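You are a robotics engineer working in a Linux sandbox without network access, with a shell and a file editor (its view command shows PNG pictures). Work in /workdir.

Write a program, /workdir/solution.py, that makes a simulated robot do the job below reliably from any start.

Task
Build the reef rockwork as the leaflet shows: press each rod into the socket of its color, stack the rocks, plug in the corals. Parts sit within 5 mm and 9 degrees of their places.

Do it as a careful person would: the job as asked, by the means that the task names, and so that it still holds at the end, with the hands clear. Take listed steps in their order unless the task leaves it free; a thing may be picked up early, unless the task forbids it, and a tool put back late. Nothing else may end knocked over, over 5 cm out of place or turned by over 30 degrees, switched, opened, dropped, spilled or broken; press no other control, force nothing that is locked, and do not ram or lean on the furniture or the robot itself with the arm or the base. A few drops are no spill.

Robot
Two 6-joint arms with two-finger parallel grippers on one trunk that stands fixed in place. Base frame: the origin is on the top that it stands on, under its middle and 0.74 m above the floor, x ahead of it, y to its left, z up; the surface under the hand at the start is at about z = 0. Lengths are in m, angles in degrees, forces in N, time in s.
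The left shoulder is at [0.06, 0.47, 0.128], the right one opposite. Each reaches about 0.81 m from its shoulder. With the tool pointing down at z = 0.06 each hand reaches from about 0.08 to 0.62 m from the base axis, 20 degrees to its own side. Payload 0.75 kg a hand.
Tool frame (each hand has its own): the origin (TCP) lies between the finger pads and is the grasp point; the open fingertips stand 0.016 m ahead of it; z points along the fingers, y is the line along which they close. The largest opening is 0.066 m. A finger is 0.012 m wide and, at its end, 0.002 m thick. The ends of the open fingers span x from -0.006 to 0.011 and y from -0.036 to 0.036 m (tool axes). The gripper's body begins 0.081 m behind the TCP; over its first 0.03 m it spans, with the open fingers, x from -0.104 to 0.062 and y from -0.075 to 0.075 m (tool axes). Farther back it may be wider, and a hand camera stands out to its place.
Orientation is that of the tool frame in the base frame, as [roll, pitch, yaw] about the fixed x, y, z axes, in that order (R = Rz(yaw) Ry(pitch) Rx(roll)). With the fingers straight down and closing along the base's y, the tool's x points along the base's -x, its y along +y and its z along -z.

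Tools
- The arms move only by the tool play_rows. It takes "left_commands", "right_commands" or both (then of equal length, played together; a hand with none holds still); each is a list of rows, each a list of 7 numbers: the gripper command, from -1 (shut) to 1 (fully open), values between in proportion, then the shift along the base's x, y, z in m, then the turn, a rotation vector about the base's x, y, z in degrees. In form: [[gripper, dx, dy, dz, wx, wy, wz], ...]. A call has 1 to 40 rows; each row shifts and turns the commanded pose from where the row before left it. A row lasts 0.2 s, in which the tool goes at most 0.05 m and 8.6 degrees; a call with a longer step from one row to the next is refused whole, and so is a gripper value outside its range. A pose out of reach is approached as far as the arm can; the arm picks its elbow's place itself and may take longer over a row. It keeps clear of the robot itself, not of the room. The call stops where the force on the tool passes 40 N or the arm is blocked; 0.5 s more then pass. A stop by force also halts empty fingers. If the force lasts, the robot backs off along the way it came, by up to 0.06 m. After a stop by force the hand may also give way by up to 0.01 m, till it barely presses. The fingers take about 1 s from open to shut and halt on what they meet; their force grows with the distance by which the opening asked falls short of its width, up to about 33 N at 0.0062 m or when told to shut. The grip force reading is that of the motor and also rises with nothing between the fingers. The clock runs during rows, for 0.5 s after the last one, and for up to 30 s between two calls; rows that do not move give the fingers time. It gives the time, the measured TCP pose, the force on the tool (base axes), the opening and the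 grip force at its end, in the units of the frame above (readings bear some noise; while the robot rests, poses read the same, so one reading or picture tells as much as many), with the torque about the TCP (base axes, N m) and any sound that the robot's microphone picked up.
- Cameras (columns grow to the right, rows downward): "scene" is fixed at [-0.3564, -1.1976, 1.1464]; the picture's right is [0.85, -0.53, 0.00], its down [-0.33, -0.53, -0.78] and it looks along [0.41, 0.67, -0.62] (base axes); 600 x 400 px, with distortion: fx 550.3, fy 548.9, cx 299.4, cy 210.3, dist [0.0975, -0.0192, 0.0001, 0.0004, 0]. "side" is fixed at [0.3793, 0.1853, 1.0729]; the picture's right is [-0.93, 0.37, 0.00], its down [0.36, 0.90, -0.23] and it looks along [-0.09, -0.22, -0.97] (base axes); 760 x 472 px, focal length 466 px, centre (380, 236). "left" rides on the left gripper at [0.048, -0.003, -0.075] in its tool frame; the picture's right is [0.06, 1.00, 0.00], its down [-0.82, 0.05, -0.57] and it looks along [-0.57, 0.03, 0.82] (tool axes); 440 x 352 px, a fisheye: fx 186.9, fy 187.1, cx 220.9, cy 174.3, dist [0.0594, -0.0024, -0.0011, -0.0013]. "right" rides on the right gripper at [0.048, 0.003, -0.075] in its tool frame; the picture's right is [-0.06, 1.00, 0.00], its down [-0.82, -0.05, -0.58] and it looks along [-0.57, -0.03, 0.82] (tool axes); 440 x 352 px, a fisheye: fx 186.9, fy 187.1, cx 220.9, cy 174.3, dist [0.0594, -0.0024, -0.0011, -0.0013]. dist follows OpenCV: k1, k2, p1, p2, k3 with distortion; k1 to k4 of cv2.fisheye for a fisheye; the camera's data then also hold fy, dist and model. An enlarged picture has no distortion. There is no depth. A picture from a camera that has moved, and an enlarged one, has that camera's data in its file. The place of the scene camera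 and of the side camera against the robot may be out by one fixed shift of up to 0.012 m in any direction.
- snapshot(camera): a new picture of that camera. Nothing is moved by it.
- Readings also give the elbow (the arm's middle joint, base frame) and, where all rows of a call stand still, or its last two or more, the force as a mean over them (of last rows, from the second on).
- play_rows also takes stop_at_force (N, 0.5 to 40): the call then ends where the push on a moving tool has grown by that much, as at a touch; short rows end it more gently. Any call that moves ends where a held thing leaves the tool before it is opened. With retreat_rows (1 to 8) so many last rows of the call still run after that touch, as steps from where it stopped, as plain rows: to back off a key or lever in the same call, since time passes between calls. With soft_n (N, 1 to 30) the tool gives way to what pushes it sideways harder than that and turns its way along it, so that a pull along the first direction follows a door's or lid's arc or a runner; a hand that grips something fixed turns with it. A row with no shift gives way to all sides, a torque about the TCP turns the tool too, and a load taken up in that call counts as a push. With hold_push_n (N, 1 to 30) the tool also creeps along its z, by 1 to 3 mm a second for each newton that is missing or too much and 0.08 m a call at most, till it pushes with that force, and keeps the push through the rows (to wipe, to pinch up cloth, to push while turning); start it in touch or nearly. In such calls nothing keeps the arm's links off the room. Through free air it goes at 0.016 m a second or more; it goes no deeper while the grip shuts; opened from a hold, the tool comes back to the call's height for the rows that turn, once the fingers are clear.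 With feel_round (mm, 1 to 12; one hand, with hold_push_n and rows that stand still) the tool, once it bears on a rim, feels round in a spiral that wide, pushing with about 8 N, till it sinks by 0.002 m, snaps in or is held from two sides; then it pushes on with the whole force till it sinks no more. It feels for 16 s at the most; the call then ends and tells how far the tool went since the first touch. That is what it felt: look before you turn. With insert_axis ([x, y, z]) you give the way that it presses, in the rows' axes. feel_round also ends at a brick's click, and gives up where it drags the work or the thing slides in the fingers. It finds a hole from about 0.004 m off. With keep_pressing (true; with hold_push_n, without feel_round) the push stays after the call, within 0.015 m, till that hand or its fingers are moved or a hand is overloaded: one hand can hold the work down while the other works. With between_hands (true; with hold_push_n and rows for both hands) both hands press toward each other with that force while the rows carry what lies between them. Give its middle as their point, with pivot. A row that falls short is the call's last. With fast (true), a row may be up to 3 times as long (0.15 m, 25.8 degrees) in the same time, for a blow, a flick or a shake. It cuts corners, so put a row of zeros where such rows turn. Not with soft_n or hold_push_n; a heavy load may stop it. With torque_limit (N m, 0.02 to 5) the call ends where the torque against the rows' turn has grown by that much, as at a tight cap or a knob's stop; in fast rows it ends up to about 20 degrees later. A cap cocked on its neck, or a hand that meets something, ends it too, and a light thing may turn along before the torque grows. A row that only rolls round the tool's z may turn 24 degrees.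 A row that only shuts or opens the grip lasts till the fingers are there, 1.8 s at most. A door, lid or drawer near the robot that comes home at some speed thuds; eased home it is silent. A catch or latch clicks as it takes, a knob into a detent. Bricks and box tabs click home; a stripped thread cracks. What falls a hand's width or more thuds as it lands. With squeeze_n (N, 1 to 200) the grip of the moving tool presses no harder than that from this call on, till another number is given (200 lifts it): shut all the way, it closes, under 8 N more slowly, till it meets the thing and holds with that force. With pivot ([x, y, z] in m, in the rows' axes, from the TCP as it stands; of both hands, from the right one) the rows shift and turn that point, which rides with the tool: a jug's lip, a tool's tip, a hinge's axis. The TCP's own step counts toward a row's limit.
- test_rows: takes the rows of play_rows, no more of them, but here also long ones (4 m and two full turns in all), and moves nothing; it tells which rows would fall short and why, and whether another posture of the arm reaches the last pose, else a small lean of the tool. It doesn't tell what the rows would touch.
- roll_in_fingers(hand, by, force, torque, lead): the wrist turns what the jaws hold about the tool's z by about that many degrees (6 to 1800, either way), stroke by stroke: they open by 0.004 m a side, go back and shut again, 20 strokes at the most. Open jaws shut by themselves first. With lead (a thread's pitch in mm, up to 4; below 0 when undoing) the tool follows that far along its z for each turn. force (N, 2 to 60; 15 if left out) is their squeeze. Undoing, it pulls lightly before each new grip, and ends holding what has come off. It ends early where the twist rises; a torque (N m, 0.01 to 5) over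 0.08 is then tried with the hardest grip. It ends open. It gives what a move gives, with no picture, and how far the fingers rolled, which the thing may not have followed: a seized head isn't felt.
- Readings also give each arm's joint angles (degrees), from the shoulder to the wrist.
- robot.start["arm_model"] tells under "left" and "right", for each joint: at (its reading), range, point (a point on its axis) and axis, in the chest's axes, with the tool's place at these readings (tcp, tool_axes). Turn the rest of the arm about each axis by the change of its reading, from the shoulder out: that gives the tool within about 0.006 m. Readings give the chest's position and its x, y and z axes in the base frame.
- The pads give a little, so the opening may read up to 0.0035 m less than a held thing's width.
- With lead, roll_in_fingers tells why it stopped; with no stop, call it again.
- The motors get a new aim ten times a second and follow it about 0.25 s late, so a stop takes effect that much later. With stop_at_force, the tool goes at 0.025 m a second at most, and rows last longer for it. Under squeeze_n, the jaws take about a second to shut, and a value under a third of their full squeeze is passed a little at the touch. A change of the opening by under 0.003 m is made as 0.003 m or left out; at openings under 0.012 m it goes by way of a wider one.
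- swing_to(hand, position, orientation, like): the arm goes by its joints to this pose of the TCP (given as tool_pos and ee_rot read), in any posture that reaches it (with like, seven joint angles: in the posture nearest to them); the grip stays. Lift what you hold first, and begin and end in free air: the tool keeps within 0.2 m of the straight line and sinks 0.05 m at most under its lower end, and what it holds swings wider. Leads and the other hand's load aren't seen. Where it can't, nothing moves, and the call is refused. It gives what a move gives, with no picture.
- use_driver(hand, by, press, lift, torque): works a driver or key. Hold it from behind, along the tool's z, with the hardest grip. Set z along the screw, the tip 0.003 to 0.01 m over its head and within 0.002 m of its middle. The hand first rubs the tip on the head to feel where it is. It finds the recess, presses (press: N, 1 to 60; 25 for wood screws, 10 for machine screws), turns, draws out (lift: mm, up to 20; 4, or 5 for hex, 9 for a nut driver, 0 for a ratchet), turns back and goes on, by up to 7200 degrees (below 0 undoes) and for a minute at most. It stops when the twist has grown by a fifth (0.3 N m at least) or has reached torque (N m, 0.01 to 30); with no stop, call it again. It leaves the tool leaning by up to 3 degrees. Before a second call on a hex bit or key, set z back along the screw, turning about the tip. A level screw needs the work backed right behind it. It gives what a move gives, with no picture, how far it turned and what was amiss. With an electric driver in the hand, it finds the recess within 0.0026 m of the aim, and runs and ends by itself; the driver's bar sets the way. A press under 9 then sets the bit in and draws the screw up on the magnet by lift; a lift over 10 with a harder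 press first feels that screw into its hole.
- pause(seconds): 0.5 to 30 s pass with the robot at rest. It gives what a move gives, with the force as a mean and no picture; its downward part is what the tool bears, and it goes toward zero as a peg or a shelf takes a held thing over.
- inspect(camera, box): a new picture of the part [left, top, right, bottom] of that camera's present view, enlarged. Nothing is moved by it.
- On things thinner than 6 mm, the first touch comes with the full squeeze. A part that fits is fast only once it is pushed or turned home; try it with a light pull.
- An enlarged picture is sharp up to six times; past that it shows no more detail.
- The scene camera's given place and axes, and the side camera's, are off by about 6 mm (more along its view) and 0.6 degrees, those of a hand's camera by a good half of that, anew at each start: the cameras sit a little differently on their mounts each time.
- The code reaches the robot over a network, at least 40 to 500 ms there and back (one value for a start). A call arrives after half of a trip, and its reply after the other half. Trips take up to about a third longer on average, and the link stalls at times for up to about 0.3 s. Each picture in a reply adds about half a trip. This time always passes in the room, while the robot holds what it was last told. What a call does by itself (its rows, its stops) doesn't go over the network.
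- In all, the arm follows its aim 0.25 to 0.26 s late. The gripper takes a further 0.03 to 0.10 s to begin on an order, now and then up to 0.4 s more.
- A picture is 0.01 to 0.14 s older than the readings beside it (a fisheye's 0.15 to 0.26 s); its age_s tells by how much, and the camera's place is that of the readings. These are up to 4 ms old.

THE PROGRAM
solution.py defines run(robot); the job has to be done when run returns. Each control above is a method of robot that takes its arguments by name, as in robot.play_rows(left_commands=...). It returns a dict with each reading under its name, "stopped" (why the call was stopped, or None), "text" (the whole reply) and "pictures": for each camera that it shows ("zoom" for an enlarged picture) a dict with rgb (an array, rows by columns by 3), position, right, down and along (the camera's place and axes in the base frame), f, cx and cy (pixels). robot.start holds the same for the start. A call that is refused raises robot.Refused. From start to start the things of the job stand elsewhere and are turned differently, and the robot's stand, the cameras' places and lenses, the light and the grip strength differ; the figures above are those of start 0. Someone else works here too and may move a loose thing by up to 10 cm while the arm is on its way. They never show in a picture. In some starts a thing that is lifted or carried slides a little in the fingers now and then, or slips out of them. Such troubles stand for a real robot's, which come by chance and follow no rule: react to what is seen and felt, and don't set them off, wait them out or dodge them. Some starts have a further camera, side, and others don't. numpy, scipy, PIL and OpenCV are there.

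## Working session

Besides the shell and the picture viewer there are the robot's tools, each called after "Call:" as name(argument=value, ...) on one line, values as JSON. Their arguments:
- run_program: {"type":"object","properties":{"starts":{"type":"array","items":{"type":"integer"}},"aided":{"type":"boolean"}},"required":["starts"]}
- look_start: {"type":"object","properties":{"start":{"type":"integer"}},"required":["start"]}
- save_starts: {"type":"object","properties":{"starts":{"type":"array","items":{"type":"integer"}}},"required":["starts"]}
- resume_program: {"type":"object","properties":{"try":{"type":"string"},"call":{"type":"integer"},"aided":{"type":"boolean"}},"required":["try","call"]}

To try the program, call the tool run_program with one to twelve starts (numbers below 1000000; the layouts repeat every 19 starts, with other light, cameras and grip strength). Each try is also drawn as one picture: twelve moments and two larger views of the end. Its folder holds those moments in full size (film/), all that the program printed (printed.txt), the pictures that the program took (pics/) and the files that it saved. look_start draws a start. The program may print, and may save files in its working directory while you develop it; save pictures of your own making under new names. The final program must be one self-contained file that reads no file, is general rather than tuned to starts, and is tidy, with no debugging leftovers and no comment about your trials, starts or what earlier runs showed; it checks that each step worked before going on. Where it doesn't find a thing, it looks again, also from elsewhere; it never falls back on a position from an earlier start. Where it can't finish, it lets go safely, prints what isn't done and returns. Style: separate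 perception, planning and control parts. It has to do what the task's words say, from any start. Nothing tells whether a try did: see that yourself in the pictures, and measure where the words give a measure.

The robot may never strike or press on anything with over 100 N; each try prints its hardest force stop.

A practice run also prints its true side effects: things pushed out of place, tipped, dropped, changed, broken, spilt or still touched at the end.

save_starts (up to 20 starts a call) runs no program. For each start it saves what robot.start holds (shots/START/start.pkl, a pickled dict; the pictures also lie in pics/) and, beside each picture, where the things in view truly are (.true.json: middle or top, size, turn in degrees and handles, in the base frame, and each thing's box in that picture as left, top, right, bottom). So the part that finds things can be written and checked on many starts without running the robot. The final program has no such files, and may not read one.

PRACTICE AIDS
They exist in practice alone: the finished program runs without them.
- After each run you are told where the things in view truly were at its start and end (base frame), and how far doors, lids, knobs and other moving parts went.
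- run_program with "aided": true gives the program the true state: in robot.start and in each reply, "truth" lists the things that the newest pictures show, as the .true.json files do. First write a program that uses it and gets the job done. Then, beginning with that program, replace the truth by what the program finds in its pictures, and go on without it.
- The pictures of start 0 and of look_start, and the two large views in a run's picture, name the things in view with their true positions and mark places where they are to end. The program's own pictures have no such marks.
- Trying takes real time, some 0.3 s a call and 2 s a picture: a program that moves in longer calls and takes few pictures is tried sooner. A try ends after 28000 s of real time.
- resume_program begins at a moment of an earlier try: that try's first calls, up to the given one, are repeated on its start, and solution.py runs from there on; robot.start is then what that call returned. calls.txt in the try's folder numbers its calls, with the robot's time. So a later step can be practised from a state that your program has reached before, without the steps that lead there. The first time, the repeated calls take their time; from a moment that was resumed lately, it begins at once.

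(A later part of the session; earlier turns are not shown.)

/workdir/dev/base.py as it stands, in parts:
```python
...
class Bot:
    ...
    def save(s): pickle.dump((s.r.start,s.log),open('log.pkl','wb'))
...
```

View /tmp/a.png

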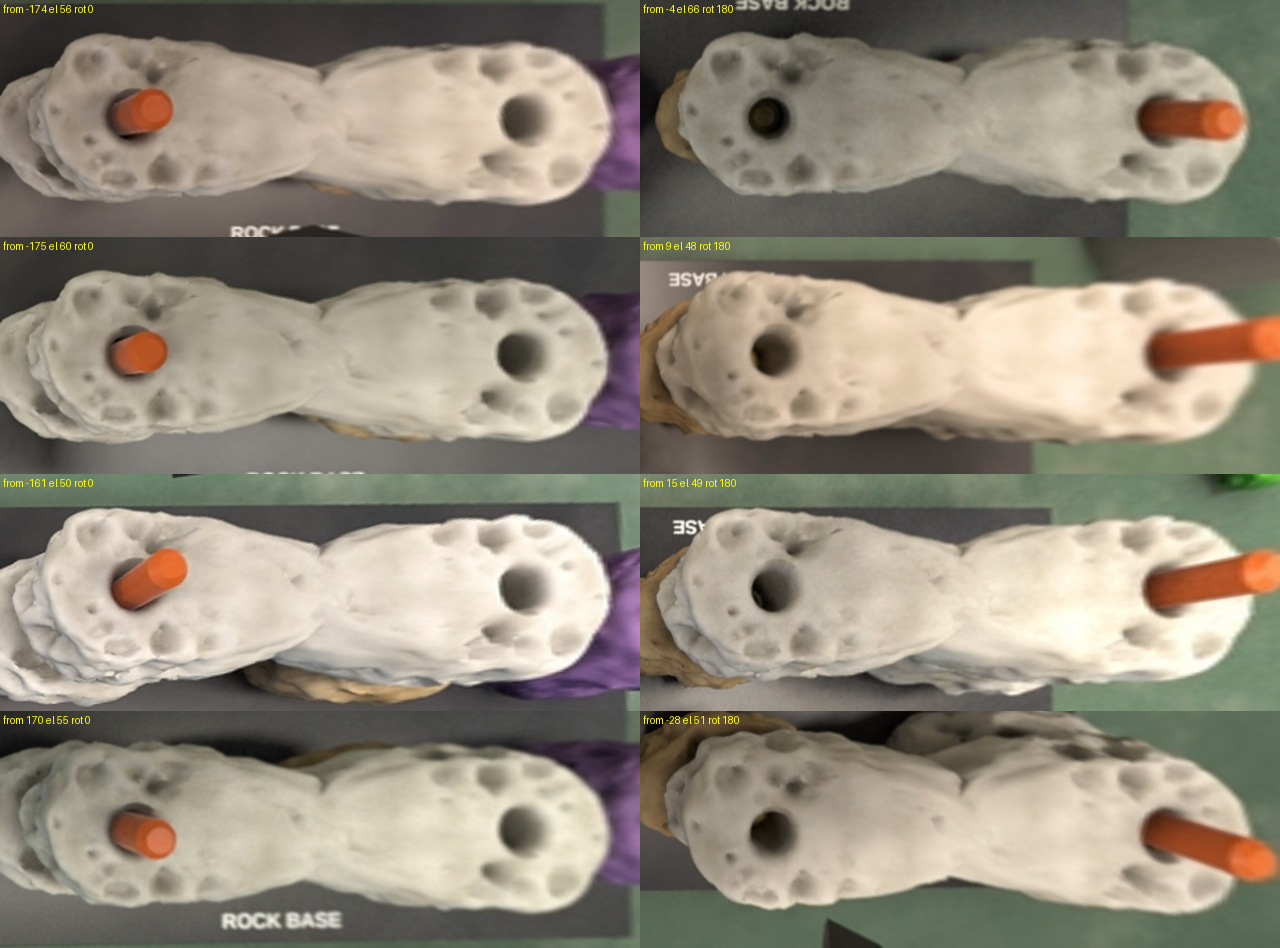

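```bash
cd /workdir; cat > /tmp/beige.py <<'E'
import glob,sys,numpy as np,cv2
from PIL import Image,ImageDraw
# zoom pictures in which the beige rock stands on the dark plate, before the arch covers it
def pick(s):
    out=[]
    for f in sorted(glob.glob(f'/workdir/runs/047_start{s}/pics/*zoom*.png')):
        im=np.asarray(Image.open(f).convert('RGB').resize((120,120))).astype(float)+3
        rg,bg=np.log(im[...,0]/im[...,1]),np.log(im[...,2]/im[...,1])
        c=(slice(35,85),slice(35,85))
        beige=((rg>.08)&(rg<.45)&(bg<-.2)&(bg>-.7))[c].mean(); yellow=((bg<-.85)&(rg<.35)&(rg>-.05))[c].mean()
        if beige>.25 and yellow>.01: out.append(f)
    return out
W=320; rows=[(s,pick(s)) for s in (2006,2003,2005)]
print([(s,[x[-12:-9] for x in p]) for s,p in rows])
M=Image.new('RGB',(4*W,3*W))
for r,(s,p) in enumerate(rows):
    for c,f in enumerate(p[-4:]):
        im=Image.open(f).convert('RGB').rotate(180).resize((W,W)); ImageDraw.Draw(im).text((4,4),f'{s} {f[-12:-9]}',fill='yellow'); M.paste(im,(c*W,r*W))
M.save('/tmp/a.png')
E
python3 /tmp/beige.py
```

```text
[(2006, ['149', '378', '380']), (2003, ['150', '356']), (2005, ['111', '147'])]
```

View /tmp/a.png

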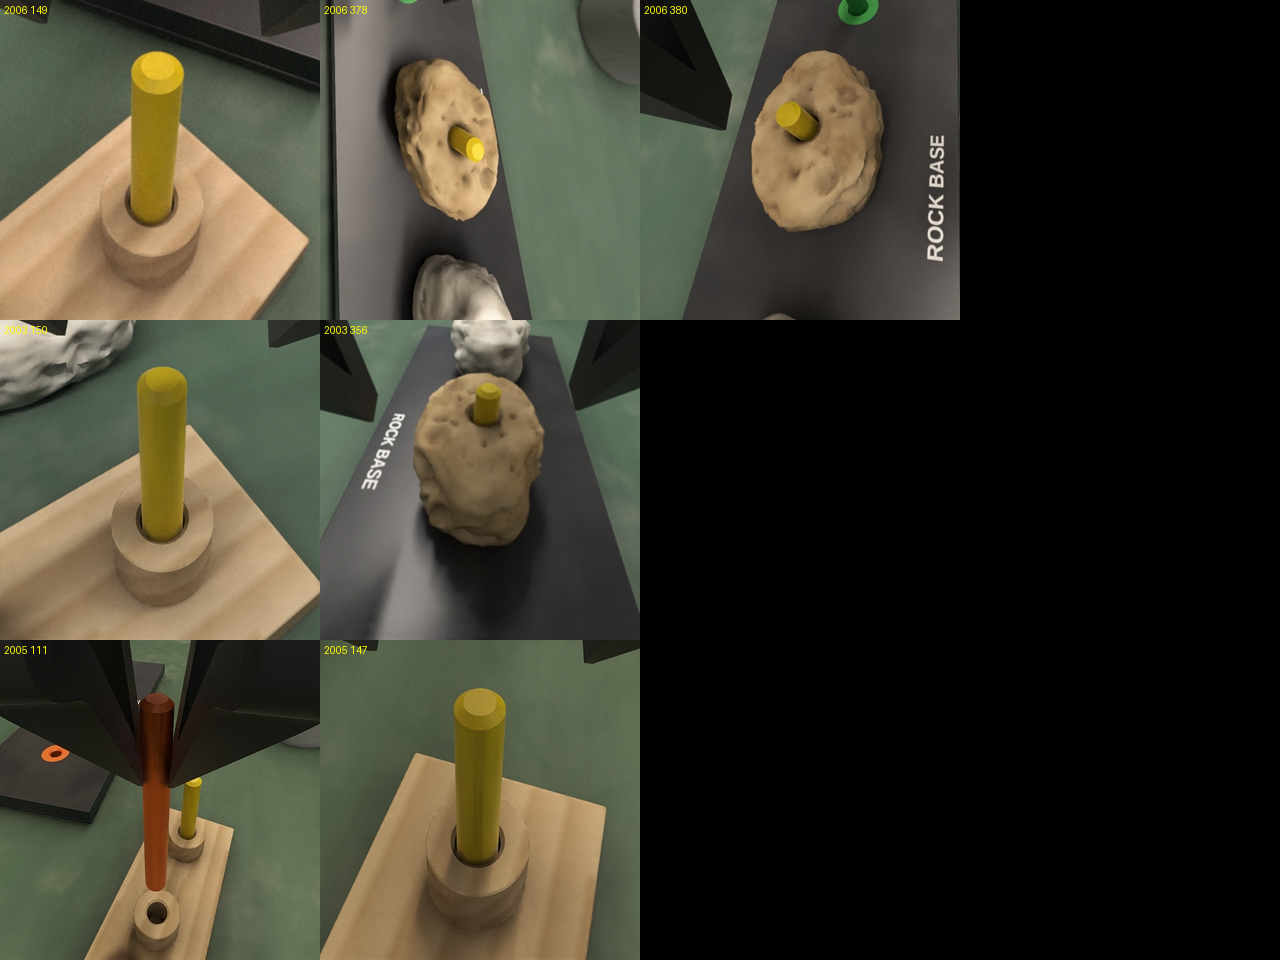

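```bash
cd /workdir; cmp solution.py dev/final_047.py && echo same
```

```text
same
```

Call:
run_program(starts=[2012,2013,2014,2015,2016,2017,2018])

```text
start 2012: the program ran to its end; ended at 1122 s after 613 calls; force stops 0; side effects: none; picture: runs/048_start2012/film.png
truly, at the start (base frame, m): rock base plate middle [0.195, 0.068, 0.009], turned 75.0 degrees; white rock middle [0.069, -0.201, 0.021], turned -95.0 degrees; beige rock middle [0.434, -0.306, 0.021], turned -8.0 degrees; purple rock middle [0.371, -0.418, 0.025], turned -31.0 degrees; pink rock middle [0.408, 0.244, 0.016], turned -173.0 degrees; grey rock middle [0.04, 0.252, 0.018], turned -37.0 degrees; long arch rock middle [0.353, 0.457, 0.015], turned 111.0 degrees; teal staghorn coral middle [0.409, -0.065, 0.028], turned 172.0 degrees; orange polyp coral middle [0.352, 0.057, 0.019], turned 44.0 degrees; green brain coral middle [0.25, -0.242, 0.032], turned -80.0 degrees; orange rod middle [0.228, 0.403, 0.06], turned -100.0 degrees; yellow rod middle [0.219, 0.349, 0.044], turned -100.0 degrees; green rod middle [0.237, 0.457, 0.051], turned -100.0 degrees; frag holder middle [0.23, -0.207, 0.014], turned -103.0 degrees; leaflet middle [0.578, 0.031, 0.133], turned -90.0 degrees; rod holder middle [0.228, 0.403, 0.014], turned -100.0 degrees
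truly, at the end (base frame, m): rock base plate middle [0.194, 0.069, 0.009], turned 75.0 degrees; white rock middle [0.17, -0.024, 0.039], turned 75.0 degrees; beige rock middle [0.199, 0.084, 0.039], turned 76.0 degrees; purple rock middle [0.22, 0.168, 0.043], turned 75.0 degrees; pink rock middle [0.169, -0.022, 0.106], turned 76.0 degrees; grey rock middle [0.221, 0.17, 0.086], turned 74.0 degrees; long arch rock middle [0.183, 0.031, 0.075], turned 75.0 degrees; teal staghorn coral middle [0.169, -0.023, 0.135], turned -164.0 degrees; orange polyp coral middle [0.197, 0.084, 0.094], turned 20.0 degrees; green brain coral middle [0.222, 0.17, 0.111], turned -179.0 degrees; orange rod middle [0.17, -0.023, 0.056], turned -151.0 degrees; yellow rod middle [0.198, 0.083, 0.04], turned -120.0 degrees; green rod middle [0.221, 0.17, 0.047], turned -164.0 degrees; rod holder middle [0.227, 0.399, 0.014], turned -100.0 degrees; frag holder middle [0.23, -0.207, 0.014], turned -103.0 degrees
purple rock: it has moved
The rockwork is built.

start 2013: the program ran to its end; ended at 1182 s after 644 calls; force stops 0; side effects: none; picture: runs/048_start2013/film.png
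truly, at the start (base frame, m): rock base plate middle [0.166, 0.048, 0.009], turned -93.0 degrees; white rock middle [0.107, -0.173, 0.021], turned 20.0 degrees; beige rock middle [0.391, -0.448, 0.021], turned -41.0 degrees; purple rock middle [-0.003, -0.174, 0.025], turned -171.0 degrees; pink rock middle [0.358, -0.009, 0.016], turned -157.0 degrees; grey rock middle [0.47, 0.386, 0.018], turned 121.0 degrees; long arch rock middle [0.338, 0.194, 0.015], turned -96.0 degrees; teal staghorn coral middle [0.228, -0.474, 0.028], turned 23.0 degrees; orange polyp coral middle [0.204, -0.349, 0.019], turned -87.0 degrees; green brain coral middle [0.345, -0.271, 0.032], turned 145.0 degrees; orange rod middle [0.189, 0.32, 0.06], turned -115.0 degrees; yellow rod middle [0.165, 0.27, 0.044], turned -115.0 degrees; green rod middle [0.212, 0.369, 0.051], turned -115.0 degrees; frag holder middle [0.389, -0.215, 0.014], turned -110.0 degrees; rod holder middle [0.189, 0.32, 0.014], turned -115.0 degrees; leaflet middle [0.612, 0.046, 0.133], turned -95.0 degrees
truly, at the end (base frame, m): rock base plate middle [0.166, 0.048, 0.009], turned -93.0 degrees; white rock middle [0.17, 0.141, 0.039], turned -92.0 degrees; beige rock middle [0.164, 0.031, 0.039], turned -93.0 degrees; purple rock middle [0.161, -0.056, 0.043], turned -92.0 degrees; pink rock middle [0.172, 0.141, 0.106], turned -92.0 degrees; grey rock middle [0.161, -0.057, 0.086], turned -94.0 degrees; long arch rock middle [0.168, 0.088, 0.075], turned -93.0 degrees; teal staghorn coral middle [0.171, 0.141, 0.135], turned -19.0 degrees; orange polyp coral middle [0.165, 0.033, 0.094], turned -59.0 degrees; green brain coral middle [0.16, -0.058, 0.111], turned -152.0 degrees; orange rod middle [0.171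, 0.142, 0.056], turned -148.0 degrees; yellow rod middle [0.166, 0.033, 0.04], turned -125.0 degrees; green rod middle [0.161, -0.057, 0.047], turned -155.0 degrees; rod holder middle [0.189, 0.32, 0.014], turned -115.0 degrees; frag holder middle [0.389, -0.215, 0.014], turned -110.0 degrees
The rockwork is built.

start 2014: the program ran to its end; ended at 1015 s after 633 calls; force stops 0; side effects: none; picture: runs/048_start2014/film.png
truly, at the start (base frame, m): rock base plate middle [0.242, -0.013, 0.009], turned 70.0 degrees; white rock middle [0.56, -0.303, 0.021], turned 79.0 degrees; beige rock middle [0.15, -0.32, 0.021], turned -23.0 degrees; purple rock middle [0.444, -0.369, 0.025], turned -147.0 degrees; pink rock middle [0.074, 0.281, 0.016], turned 34.0 degrees; grey rock middle [0.416, 0.276, 0.018], turned 1.0 degrees; long arch rock middle [0.427, 0.103, 0.015], turned -96.0 degrees; teal staghorn coral middle [0.428, -0.235, 0.028], turned 28.0 degrees; orange polyp coral middle [0.407, -0.14, 0.019], turned -71.0 degrees; green brain coral middle [0.241, -0.299, 0.013], turned -75.0 degrees; orange rod middle [0.267, 0.337, 0.06], turned -95.0 degrees; yellow rod middle [0.262, 0.282, 0.044], turned -95.0 degrees; green rod middle [0.272, 0.391, 0.051], turned -95.0 degrees; leaflet middle [0.582, 0.063, 0.133], turned -88.0 degrees; frag holder middle [0.311, -0.286, 0.014], turned -93.0 degrees; rod holder middle [0.267, 0.337, 0.014], turned -95.0 degrees
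truly, at the end (base frame, m): rock base plate middle [0.242, -0.013, 0.009], turned 70.0 degrees; white rock middle [0.21, -0.102, 0.039], turned 72.0 degrees; beige rock middle [0.249, 0.001, 0.039], turned 70.0 degrees; purple rock middle [0.277, 0.086, 0.043], turned 70.0 degrees; pink rock middle [0.209, -0.102, 0.106], turned 75.0 degrees; grey rock middle [0.275, 0.086, 0.086], turned 71.0 degrees; long arch rock middle [0.229, -0.051, 0.075], turned -110.0 degrees; teal staghorn coral middle [0.21, -0.103, 0.135], turned 74.0 degrees; orange polyp coral middle [0.248, 0.0, 0.094], turned -79.0 degrees; green brain coral middle [0.276, 0.087, 0.111], turned 146.0 degrees; orange rod middle [0.21, -0.103, 0.056], turned -151.0 degrees; yellow rod middle [0.247, 0.001, 0.04], turned -112.0 degrees; green rod middle [0.277, 0.085, 0.047], turned -138.0 degrees; rod holder middle [0.267, 0.335, 0.014], turned -95.0 degrees; frag holder middle [0.311, -0.286, 0.014], turned -93.0 degrees
The rockwork is built.

start 2015: the program ran to its end; ended at 1018 s after 616 calls; force stops 0; side effects: none; picture: runs/048_start2015/film.png
truly, at the start (base frame, m): rock base plate middle [0.321, 0.067, 0.009], turned -128.0 degrees; white rock middle [0.078, -0.131, 0.021], turned -41.0 degrees; beige rock middle [0.164, -0.341, 0.021], turned 66.0 degrees; purple rock middle [0.424, -0.259, 0.025], turned -59.0 degrees; pink rock middle [0.363, 0.326, 0.016], turned 30.0 degrees; grey rock middle [0.522, 0.392, 0.018], turned 96.0 degrees; long arch rock middle [0.279, 0.544, 0.015], turned -14.0 degrees; teal staghorn coral middle [0.259, -0.27, 0.028], turned 62.0 degrees; orange polyp coral middle [0.11, 0.047, 0.019], turned -55.0 degrees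; green brain coral middle [0.25, -0.415, 0.022], turned -19.0 degrees; orange rod middle [0.192, 0.35, 0.06], turned -115.0 degrees; yellow rod middle [0.168, 0.3, 0.044], turned -115.0 degrees; green rod middle [0.215, 0.399, 0.051], turned -115.0 degrees; frag holder middle [0.33, -0.24, 0.014], turned -90.0 degrees; leaflet middle [0.586, 0.105, 0.133], turned -87.0 degrees; rod holder middle [0.192, 0.35, 0.014], turned -115.0 degrees
truly, at the end (base frame, m): rock base plate middle [0.321, 0.068, 0.009], turned -128.0 degrees; white rock middle [0.379, 0.141, 0.039], turned -127.0 degrees; beige rock middle [0.31, 0.054, 0.039], turned -129.0 degrees; purple rock middle [0.257, -0.014, 0.043], turned -129.0 degrees; pink rock middle [0.38, 0.141, 0.106], turned -128.0 degrees; grey rock middle [0.258, -0.016, 0.086], turned -129.0 degrees; long arch rock middle [0.345, 0.098, 0.075], turned -128.0 degrees; teal staghorn coral middle [0.379, 0.142, 0.135], turned -158.0 degrees; orange polyp coral middle [0.311, 0.055, 0.094], turned 0.0 degrees; green brain coral middle [0.257, -0.016, 0.111], turned 27.0 degrees; orange rod middle [0.379, 0.142, 0.056], turned -126.0 degrees; yellow rod middle [0.312, 0.056, 0.04], turned -125.0 degrees; green rod middle [0.256, -0.015, 0.047], turned -159.0 degrees; rod holder middle [0.191, 0.349, 0.014], turned -115.0 degrees; frag holder middle [0.33, -0.24, 0.014], turned -90.0 degrees
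The rockwork is built.

start 2016: the program ran to its end; ended at 1191 s after 638 calls; force stops 0; side effects: none; picture: runs/048_start2016/film.png
truly, at the start (base frame, m): rock base plate middle [0.21, -0.106, 0.009], turned -94.0 degrees; white rock middle [0.012, -0.143, 0.021], turned -85.0 degrees; beige rock middle [0.085, -0.332, 0.021], turned 15.0 degrees; purple rock middle [0.374, -0.478, 0.025], turned -82.0 degrees; pink rock middle [0.438, 0.255, 0.016], turned -69.0 degrees; grey rock middle [0.318, 0.11, 0.018], turned -129.0 degrees; long arch rock middle [0.233, 0.162, 0.015], turned -90.0 degrees; teal staghorn coral middle [0.208, -0.572, 0.028], turned -154.0 degrees; orange polyp coral middle [0.198, -0.32, 0.014], turned 49.0 degrees; green brain coral middle [0.373, -0.069, 0.022], turned -9.0 degrees; orange rod middle [0.106, 0.204, 0.06], turned -114.0 degrees; yellow rod middle [0.083, 0.154, 0.044], turned -114.0 degrees; green rod middle [0.128, 0.255, 0.051], turned -114.0 degrees; leaflet middle [0.514, -0.17, 0.133], turned -88.0 degrees; frag holder middle [0.263, -0.39, 0.014], turned -69.0 degrees; rod holder middle [0.106, 0.204, 0.014], turned -114.0 degrees
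truly, at the end (base frame, m): rock base plate middle [0.21, -0.106, 0.009], turned -94.0 degrees; white rock middle [0.217, -0.011, 0.039], turned -94.0 degrees; beige rock middle [0.209, -0.121, 0.039], turned -94.0 degrees; purple rock middle [0.203, -0.211, 0.043], turned -95.0 degrees; pink rock middle [0.218, -0.013, 0.106], turned -96.0 degrees; grey rock middle [0.203, -0.208, 0.086], turned -94.0 degrees; long arch rock middle [0.214, -0.066, 0.075], turned -95.0 degrees; teal staghorn coral middle [0.218, -0.012, 0.135], turned 33.0 degrees; orange polyp coral middle [0.209, -0.121, 0.094], turned -73.0 degrees; green brain coral middle [0.202, -0.209, 0.111], turned 29.0 degrees; orange rod middle [0.218, -0.011, 0.056], turned -121.0 degrees; yellow rod middle [0.209, -0.121, 0.04], turned -124.0 degrees; green rod middle [0.202, -0.21, 0.047], turned -2.0 degrees; frag holder middle [0.263, -0.39, 0.014], turned -69.0 degrees
The rockwork is built.

start 2017: the program ran to its end; ended at 1057 s after 644 calls; force stops 0; side effects: none; picture: runs/048_start2017/film.png
truly, at the start (base frame, m): rock base plate middle [0.266, 0.046, 0.009], turned -11.0 degrees; white rock middle [0.317, -0.203, 0.021], turned 168.0 degrees; beige rock middle [0.228, -0.32, 0.021], turned 162.0 degrees; purple rock middle [0.21, -0.501, 0.025], turned -96.0 degrees; pink rock middle [0.29, -0.094, 0.016], turned -88.0 degrees; grey rock middle [0.413, 0.232, 0.018], turned -30.0 degrees; long arch rock middle [0.298, 0.269, 0.015], turned 95.0 degrees; teal staghorn coral middle [0.409, -0.231, 0.028], turned 33.0 degrees; orange polyp coral middle [0.109, -0.286, 0.019], turned 85.0 degrees; green brain coral middle [0.416, -0.387, 0.022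], turned -71.0 degrees; orange rod middle [0.166, 0.254, 0.06], turned -58.0 degrees; yellow rod middle [0.195, 0.207, 0.044], turned -58.0 degrees; green rod middle [0.138, 0.301, 0.051], turned -58.0 degrees; frag holder middle [0.33, -0.34, 0.014], turned -90.0 degrees; rod holder middle [0.166, 0.254, 0.014], turned -58.0 degrees; leaflet middle [0.598, -0.069, 0.133], turned -90.0 degrees
truly, at the end (base frame, m): rock base plate middle [0.265, 0.046, 0.009], turned -11.0 degrees; white rock middle [0.172, 0.062, 0.039], turned -11.0 degrees; beige rock middle [0.281, 0.041, 0.039], turned -11.0 degrees; purple rock middle [0.369, 0.026, 0.043], turned -12.0 degrees; pink rock middle [0.172, 0.065, 0.106], turned -12.0 degrees; grey rock middle [0.368, 0.026, 0.086], turned -9.0 degrees; long arch rock middle [0.226, 0.054, 0.075], turned 170.0 degrees; teal staghorn coral middle [0.171, 0.064, 0.135], turned 96.0 degrees; orange polyp coral middle [0.28, 0.043, 0.094], turned 74.0 degrees; green brain coral middle [0.368, 0.025, 0.111], turned -51.0 degrees; orange rod middle [0.172, 0.064, 0.056], turned -62.0 degrees; yellow rod middle [0.28, 0.043, 0.04], turned -73.0 degrees; green rod middle [0.368, 0.026, 0.047], turned -44.0 degrees; frag holder middle [0.33, -0.34, 0.014], turned -90.0 degrees; rod holder middle [0.164, 0.251, 0.014], turned -58.0 degrees
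The rockwork is built.

start 2018: the program ran to its end; ended at 1021 s after 579 calls; force stops 0; side effects: none; picture: runs/048_start2018/film.png
truly, at the start (base frame, m): rock base plate middle [0.248, -0.017, 0.009], turned -93.0 degrees; white rock middle [0.1, -0.294, 0.021], turned -3.0 degrees; beige rock middle [0.235, -0.346, 0.021], turned 14.0 degrees; purple rock middle [0.245, -0.462, 0.025], turned -95.0 degrees; pink rock middle [0.383, 0.012, 0.016], turned 136.0 degrees; grey rock middle [0.494, 0.24, 0.018], turned 8.0 degrees; long arch rock middle [0.298, 0.338, 0.015], turned 92.0 degrees; teal staghorn coral middle [0.336, -0.279, 0.028], turned 11.0 degrees; orange polyp coral middle [0.149, -0.17, 0.019], turned -2.0 degrees; green brain coral middle [0.452, -0.263, 0.022], turned -173.0 degrees; orange rod middle [0.074, 0.195, 0.06], turned -104.0 degrees; yellow rod middle [0.06, 0.142, 0.044], turned -104.0 degrees; green rod middle [0.087, 0.248, 0.051], turned -104.0 degrees; leaflet middle [0.608, -0.16, 0.133], turned -85.0 degrees; frag holder middle [0.342, -0.376, 0.014], turned -97.0 degrees; rod holder middle [0.074, 0.195, 0.014], turned -104.0 degrees
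truly, at the end (base frame, m): rock base plate middle [0.248, -0.018, 0.009], turned -93.0 degrees; white rock middle [0.252, 0.078, 0.039], turned -92.0 degrees; beige rock middle [0.245, -0.034, 0.039], turned -94.0 degrees; purple rock middle [0.242, -0.122, 0.043], turned -94.0 degrees; pink rock middle [0.254, 0.075, 0.106], turned -92.0 degrees; grey rock middle [0.242, -0.122, 0.086], turned -94.0 degrees; long arch rock middle [0.25, 0.023, 0.075], turned 86.0 degrees; teal staghorn coral middle [0.253, 0.076, 0.135], turned 14.0 degrees; orange polyp coral middle [0.246, -0.032, 0.094], turned 35.0 degrees; green brain coral middle [0.241, -0.122, 0.111], turned -140.0 degrees; orange rod middle [0.253, 0.077, 0.056], turned -77.0 degrees; yellow rod middle [0.247, -0.032, 0.04], turned -78.0 degrees; green rod middle [0.242, -0.122, 0.047], turned -98.0 degrees; frag holder middle [0.342, -0.376, 0.014], turned -97.0 degrees
The rockwork is built.
```

```bash
cd /workdir && cmp solution.py dev/final_047.py && echo same && python3 -m py_compile solution.py && echo compiles; ls runs | tail -22; ls runs/048_start2012; sed -n 1,60p dev/measure.py; grep -nE "open\(|np\.load|pickle|imwrite|imread|\.save\(|truth" solution.py
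```

```text
same
compiles
046_start1069
046_start1078
046_start1081
047_start2000
047_start2001
047_start2002
047_start2003
047_start2004
047_start2005
047_start2006
047_start2007
047_start2008
047_start2009
047_start2010
047_start2011
048_start2012
048_start2013
048_start2014
048_start2015
048_start2016
048_start2017
048_start2018
calls.txt
film
film.png
pics
printed.txt
solution.py
import numpy as np,sys
# per start: plate x y yaw | 6 rocks x y z yaw (white beige purple pink grey arch) | 3 corals x y z | 3 rods x y z   (mm, deg)
SEAT=[(-95,39),(15,39),(105,43),(-95,106),(105,86),(-40,75),(-95,134.5),(15,94),(105,110.5),(-95,56),(15,40),(105,47)]
def measure(text):
    for line in text.strip().split('\n'):
        name,*rest=line.split('|'); v=[list(map(float,r.split())) for r in rest]
        (px,py,yaw),parts=v[0],v[1:]; u=np.array([np.cos(np.radians(yaw)),np.sin(np.radians(yaw))])
        d=[np.linalg.norm(np.r_[np.array(p[:2])-(px,py)-s*u,p[2]-z]) for p,(s,z) in zip(parts,SEAT)]
        a=[abs((p[3]-yaw+(90 if i==5 else 180))%(180 if i==5 else 360)-(90 if i==5 else 180)) for i,p in enumerate(parts[:6])]
        print(name,len(d),'parts, worst %.1f mm, %d deg'%(max(d),max(a)))
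if __name__=='__main__': measure(sys.stdin.read())
```

```bash
cd /workdir && for d in runs/047_start20* runs/048_start20*; do [ -d "$d" ] && { echo "== $d"; cat $d/printed.txt | cut -c1-200 | tail -25; }; done 2>/dev/null | head -330
```

```text
== runs/047_start2000
The rockwork is built.
== runs/047_start2001
beige rock: it has moved
The rockwork is built.
== runs/047_start2002
grey rock: it has moved
The rockwork is built.
== runs/047_start2003
The rockwork is built.
== runs/047_start2004
The rockwork is built.
== runs/047_start2005
The rockwork is built.
== runs/047_start2006
beige rock: it slipped out of the fingers
The rockwork is built.
== runs/047_start2007
teal staghorn coral: stopped in row 11 (right hand): the held thing left the tool
green brain coral: it slipped out of the fingers
The rockwork is built.
== runs/047_start2008
The rockwork is built.
== runs/047_start2009
The rockwork is built.
== runs/047_start2010
The rockwork is built.
== runs/047_start2011
The rockwork is built.
== runs/048_start2012
purple rock: it has moved
The rockwork is built.
== runs/048_start2013
The rockwork is built.
== runs/048_start2014
The rockwork is built.
== runs/048_start2015
The rockwork is built.
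== runs/048_start2016
The rockwork is built.
== runs/048_start2017
The rockwork is built.
== runs/048_start2018
The rockwork is built.
```

```bash
cd /workdir && for s in 2012 2013 2014 2015 2016 2017 2018; do cmp -s solution.py runs/048_start$s/solution.py && echo -n "same "; ls runs/048_start$s/pics/*zoom*.png | tail -1; done; ls runs/048_start2012/film; python3 - <<'E'
import glob
from PIL import Image, ImageDraw
ims=[]
for s in range(2012,2019):
    f=sorted(glob.glob(f'runs/048_start{s}/pics/*zoom*.png'))[-1]
    im=Image.open(f).convert('RGB'); print(s,f,im.size)
    im.thumbnail((520,420)); ImageDraw.Draw(im).text((5,5),str(s),fill=(255,0,0)); ims.append(im)
W=Image.new('RGB',(520*3,420*3),'white')
for i,im in enumerate(ims): W.paste(im,((i%3)*520,(i//3)*420))
W.save('dev/ends_048.png')
E
```

```text
same runs/048_start2012/pics/666_zoom.png
same runs/048_start2013/pics/699_zoom.png
same runs/048_start2014/pics/686_zoom.png
same runs/048_start2015/pics/668_zoom.png
same runs/048_start2016/pics/691_zoom.png
same runs/048_start2017/pics/698_zoom.png
same runs/048_start2018/pics/632_zoom.png
00_0s.png
01_39s.png
02_81s.png
03_106s.png
04_182s.png
05_257s.png
06_358s.png
07_507s.png
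08_701s.png
09_820s.png
10_961s.png
11_1122s.png
2012 runs/048_start2012/pics/666_zoom.png (440, 440)
2013 runs/048_start2013/pics/699_zoom.png (440, 440)
2014 runs/048_start2014/pics/686_zoom.png (440, 440)
2015 runs/048_start2015/pics/668_zoom.png (440, 440)
2016 runs/048_start2016/pics/691_zoom.png (440, 440)
2017 runs/048_start2017/pics/698_zoom.png (440, 440)
2018 runs/048_start2018/pics/632_zoom.png (440, 440)
```

View /workdir/dev/ends_048.png

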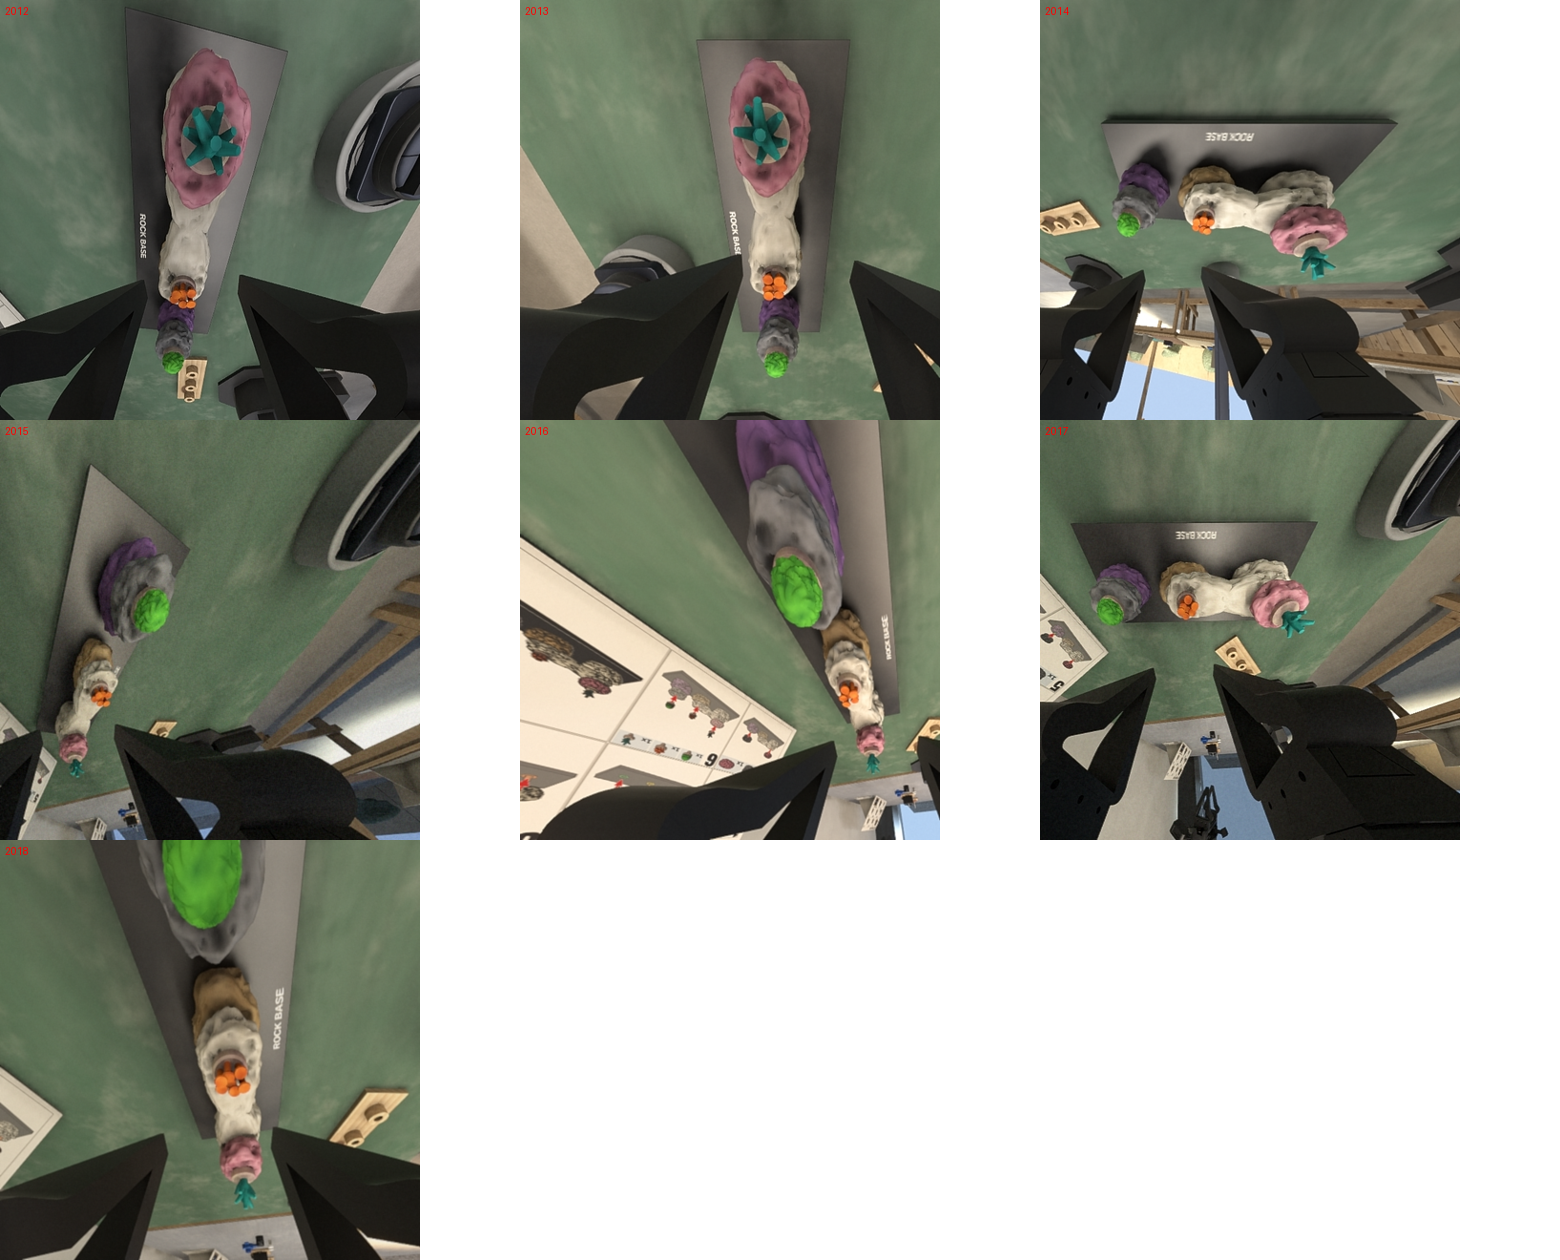

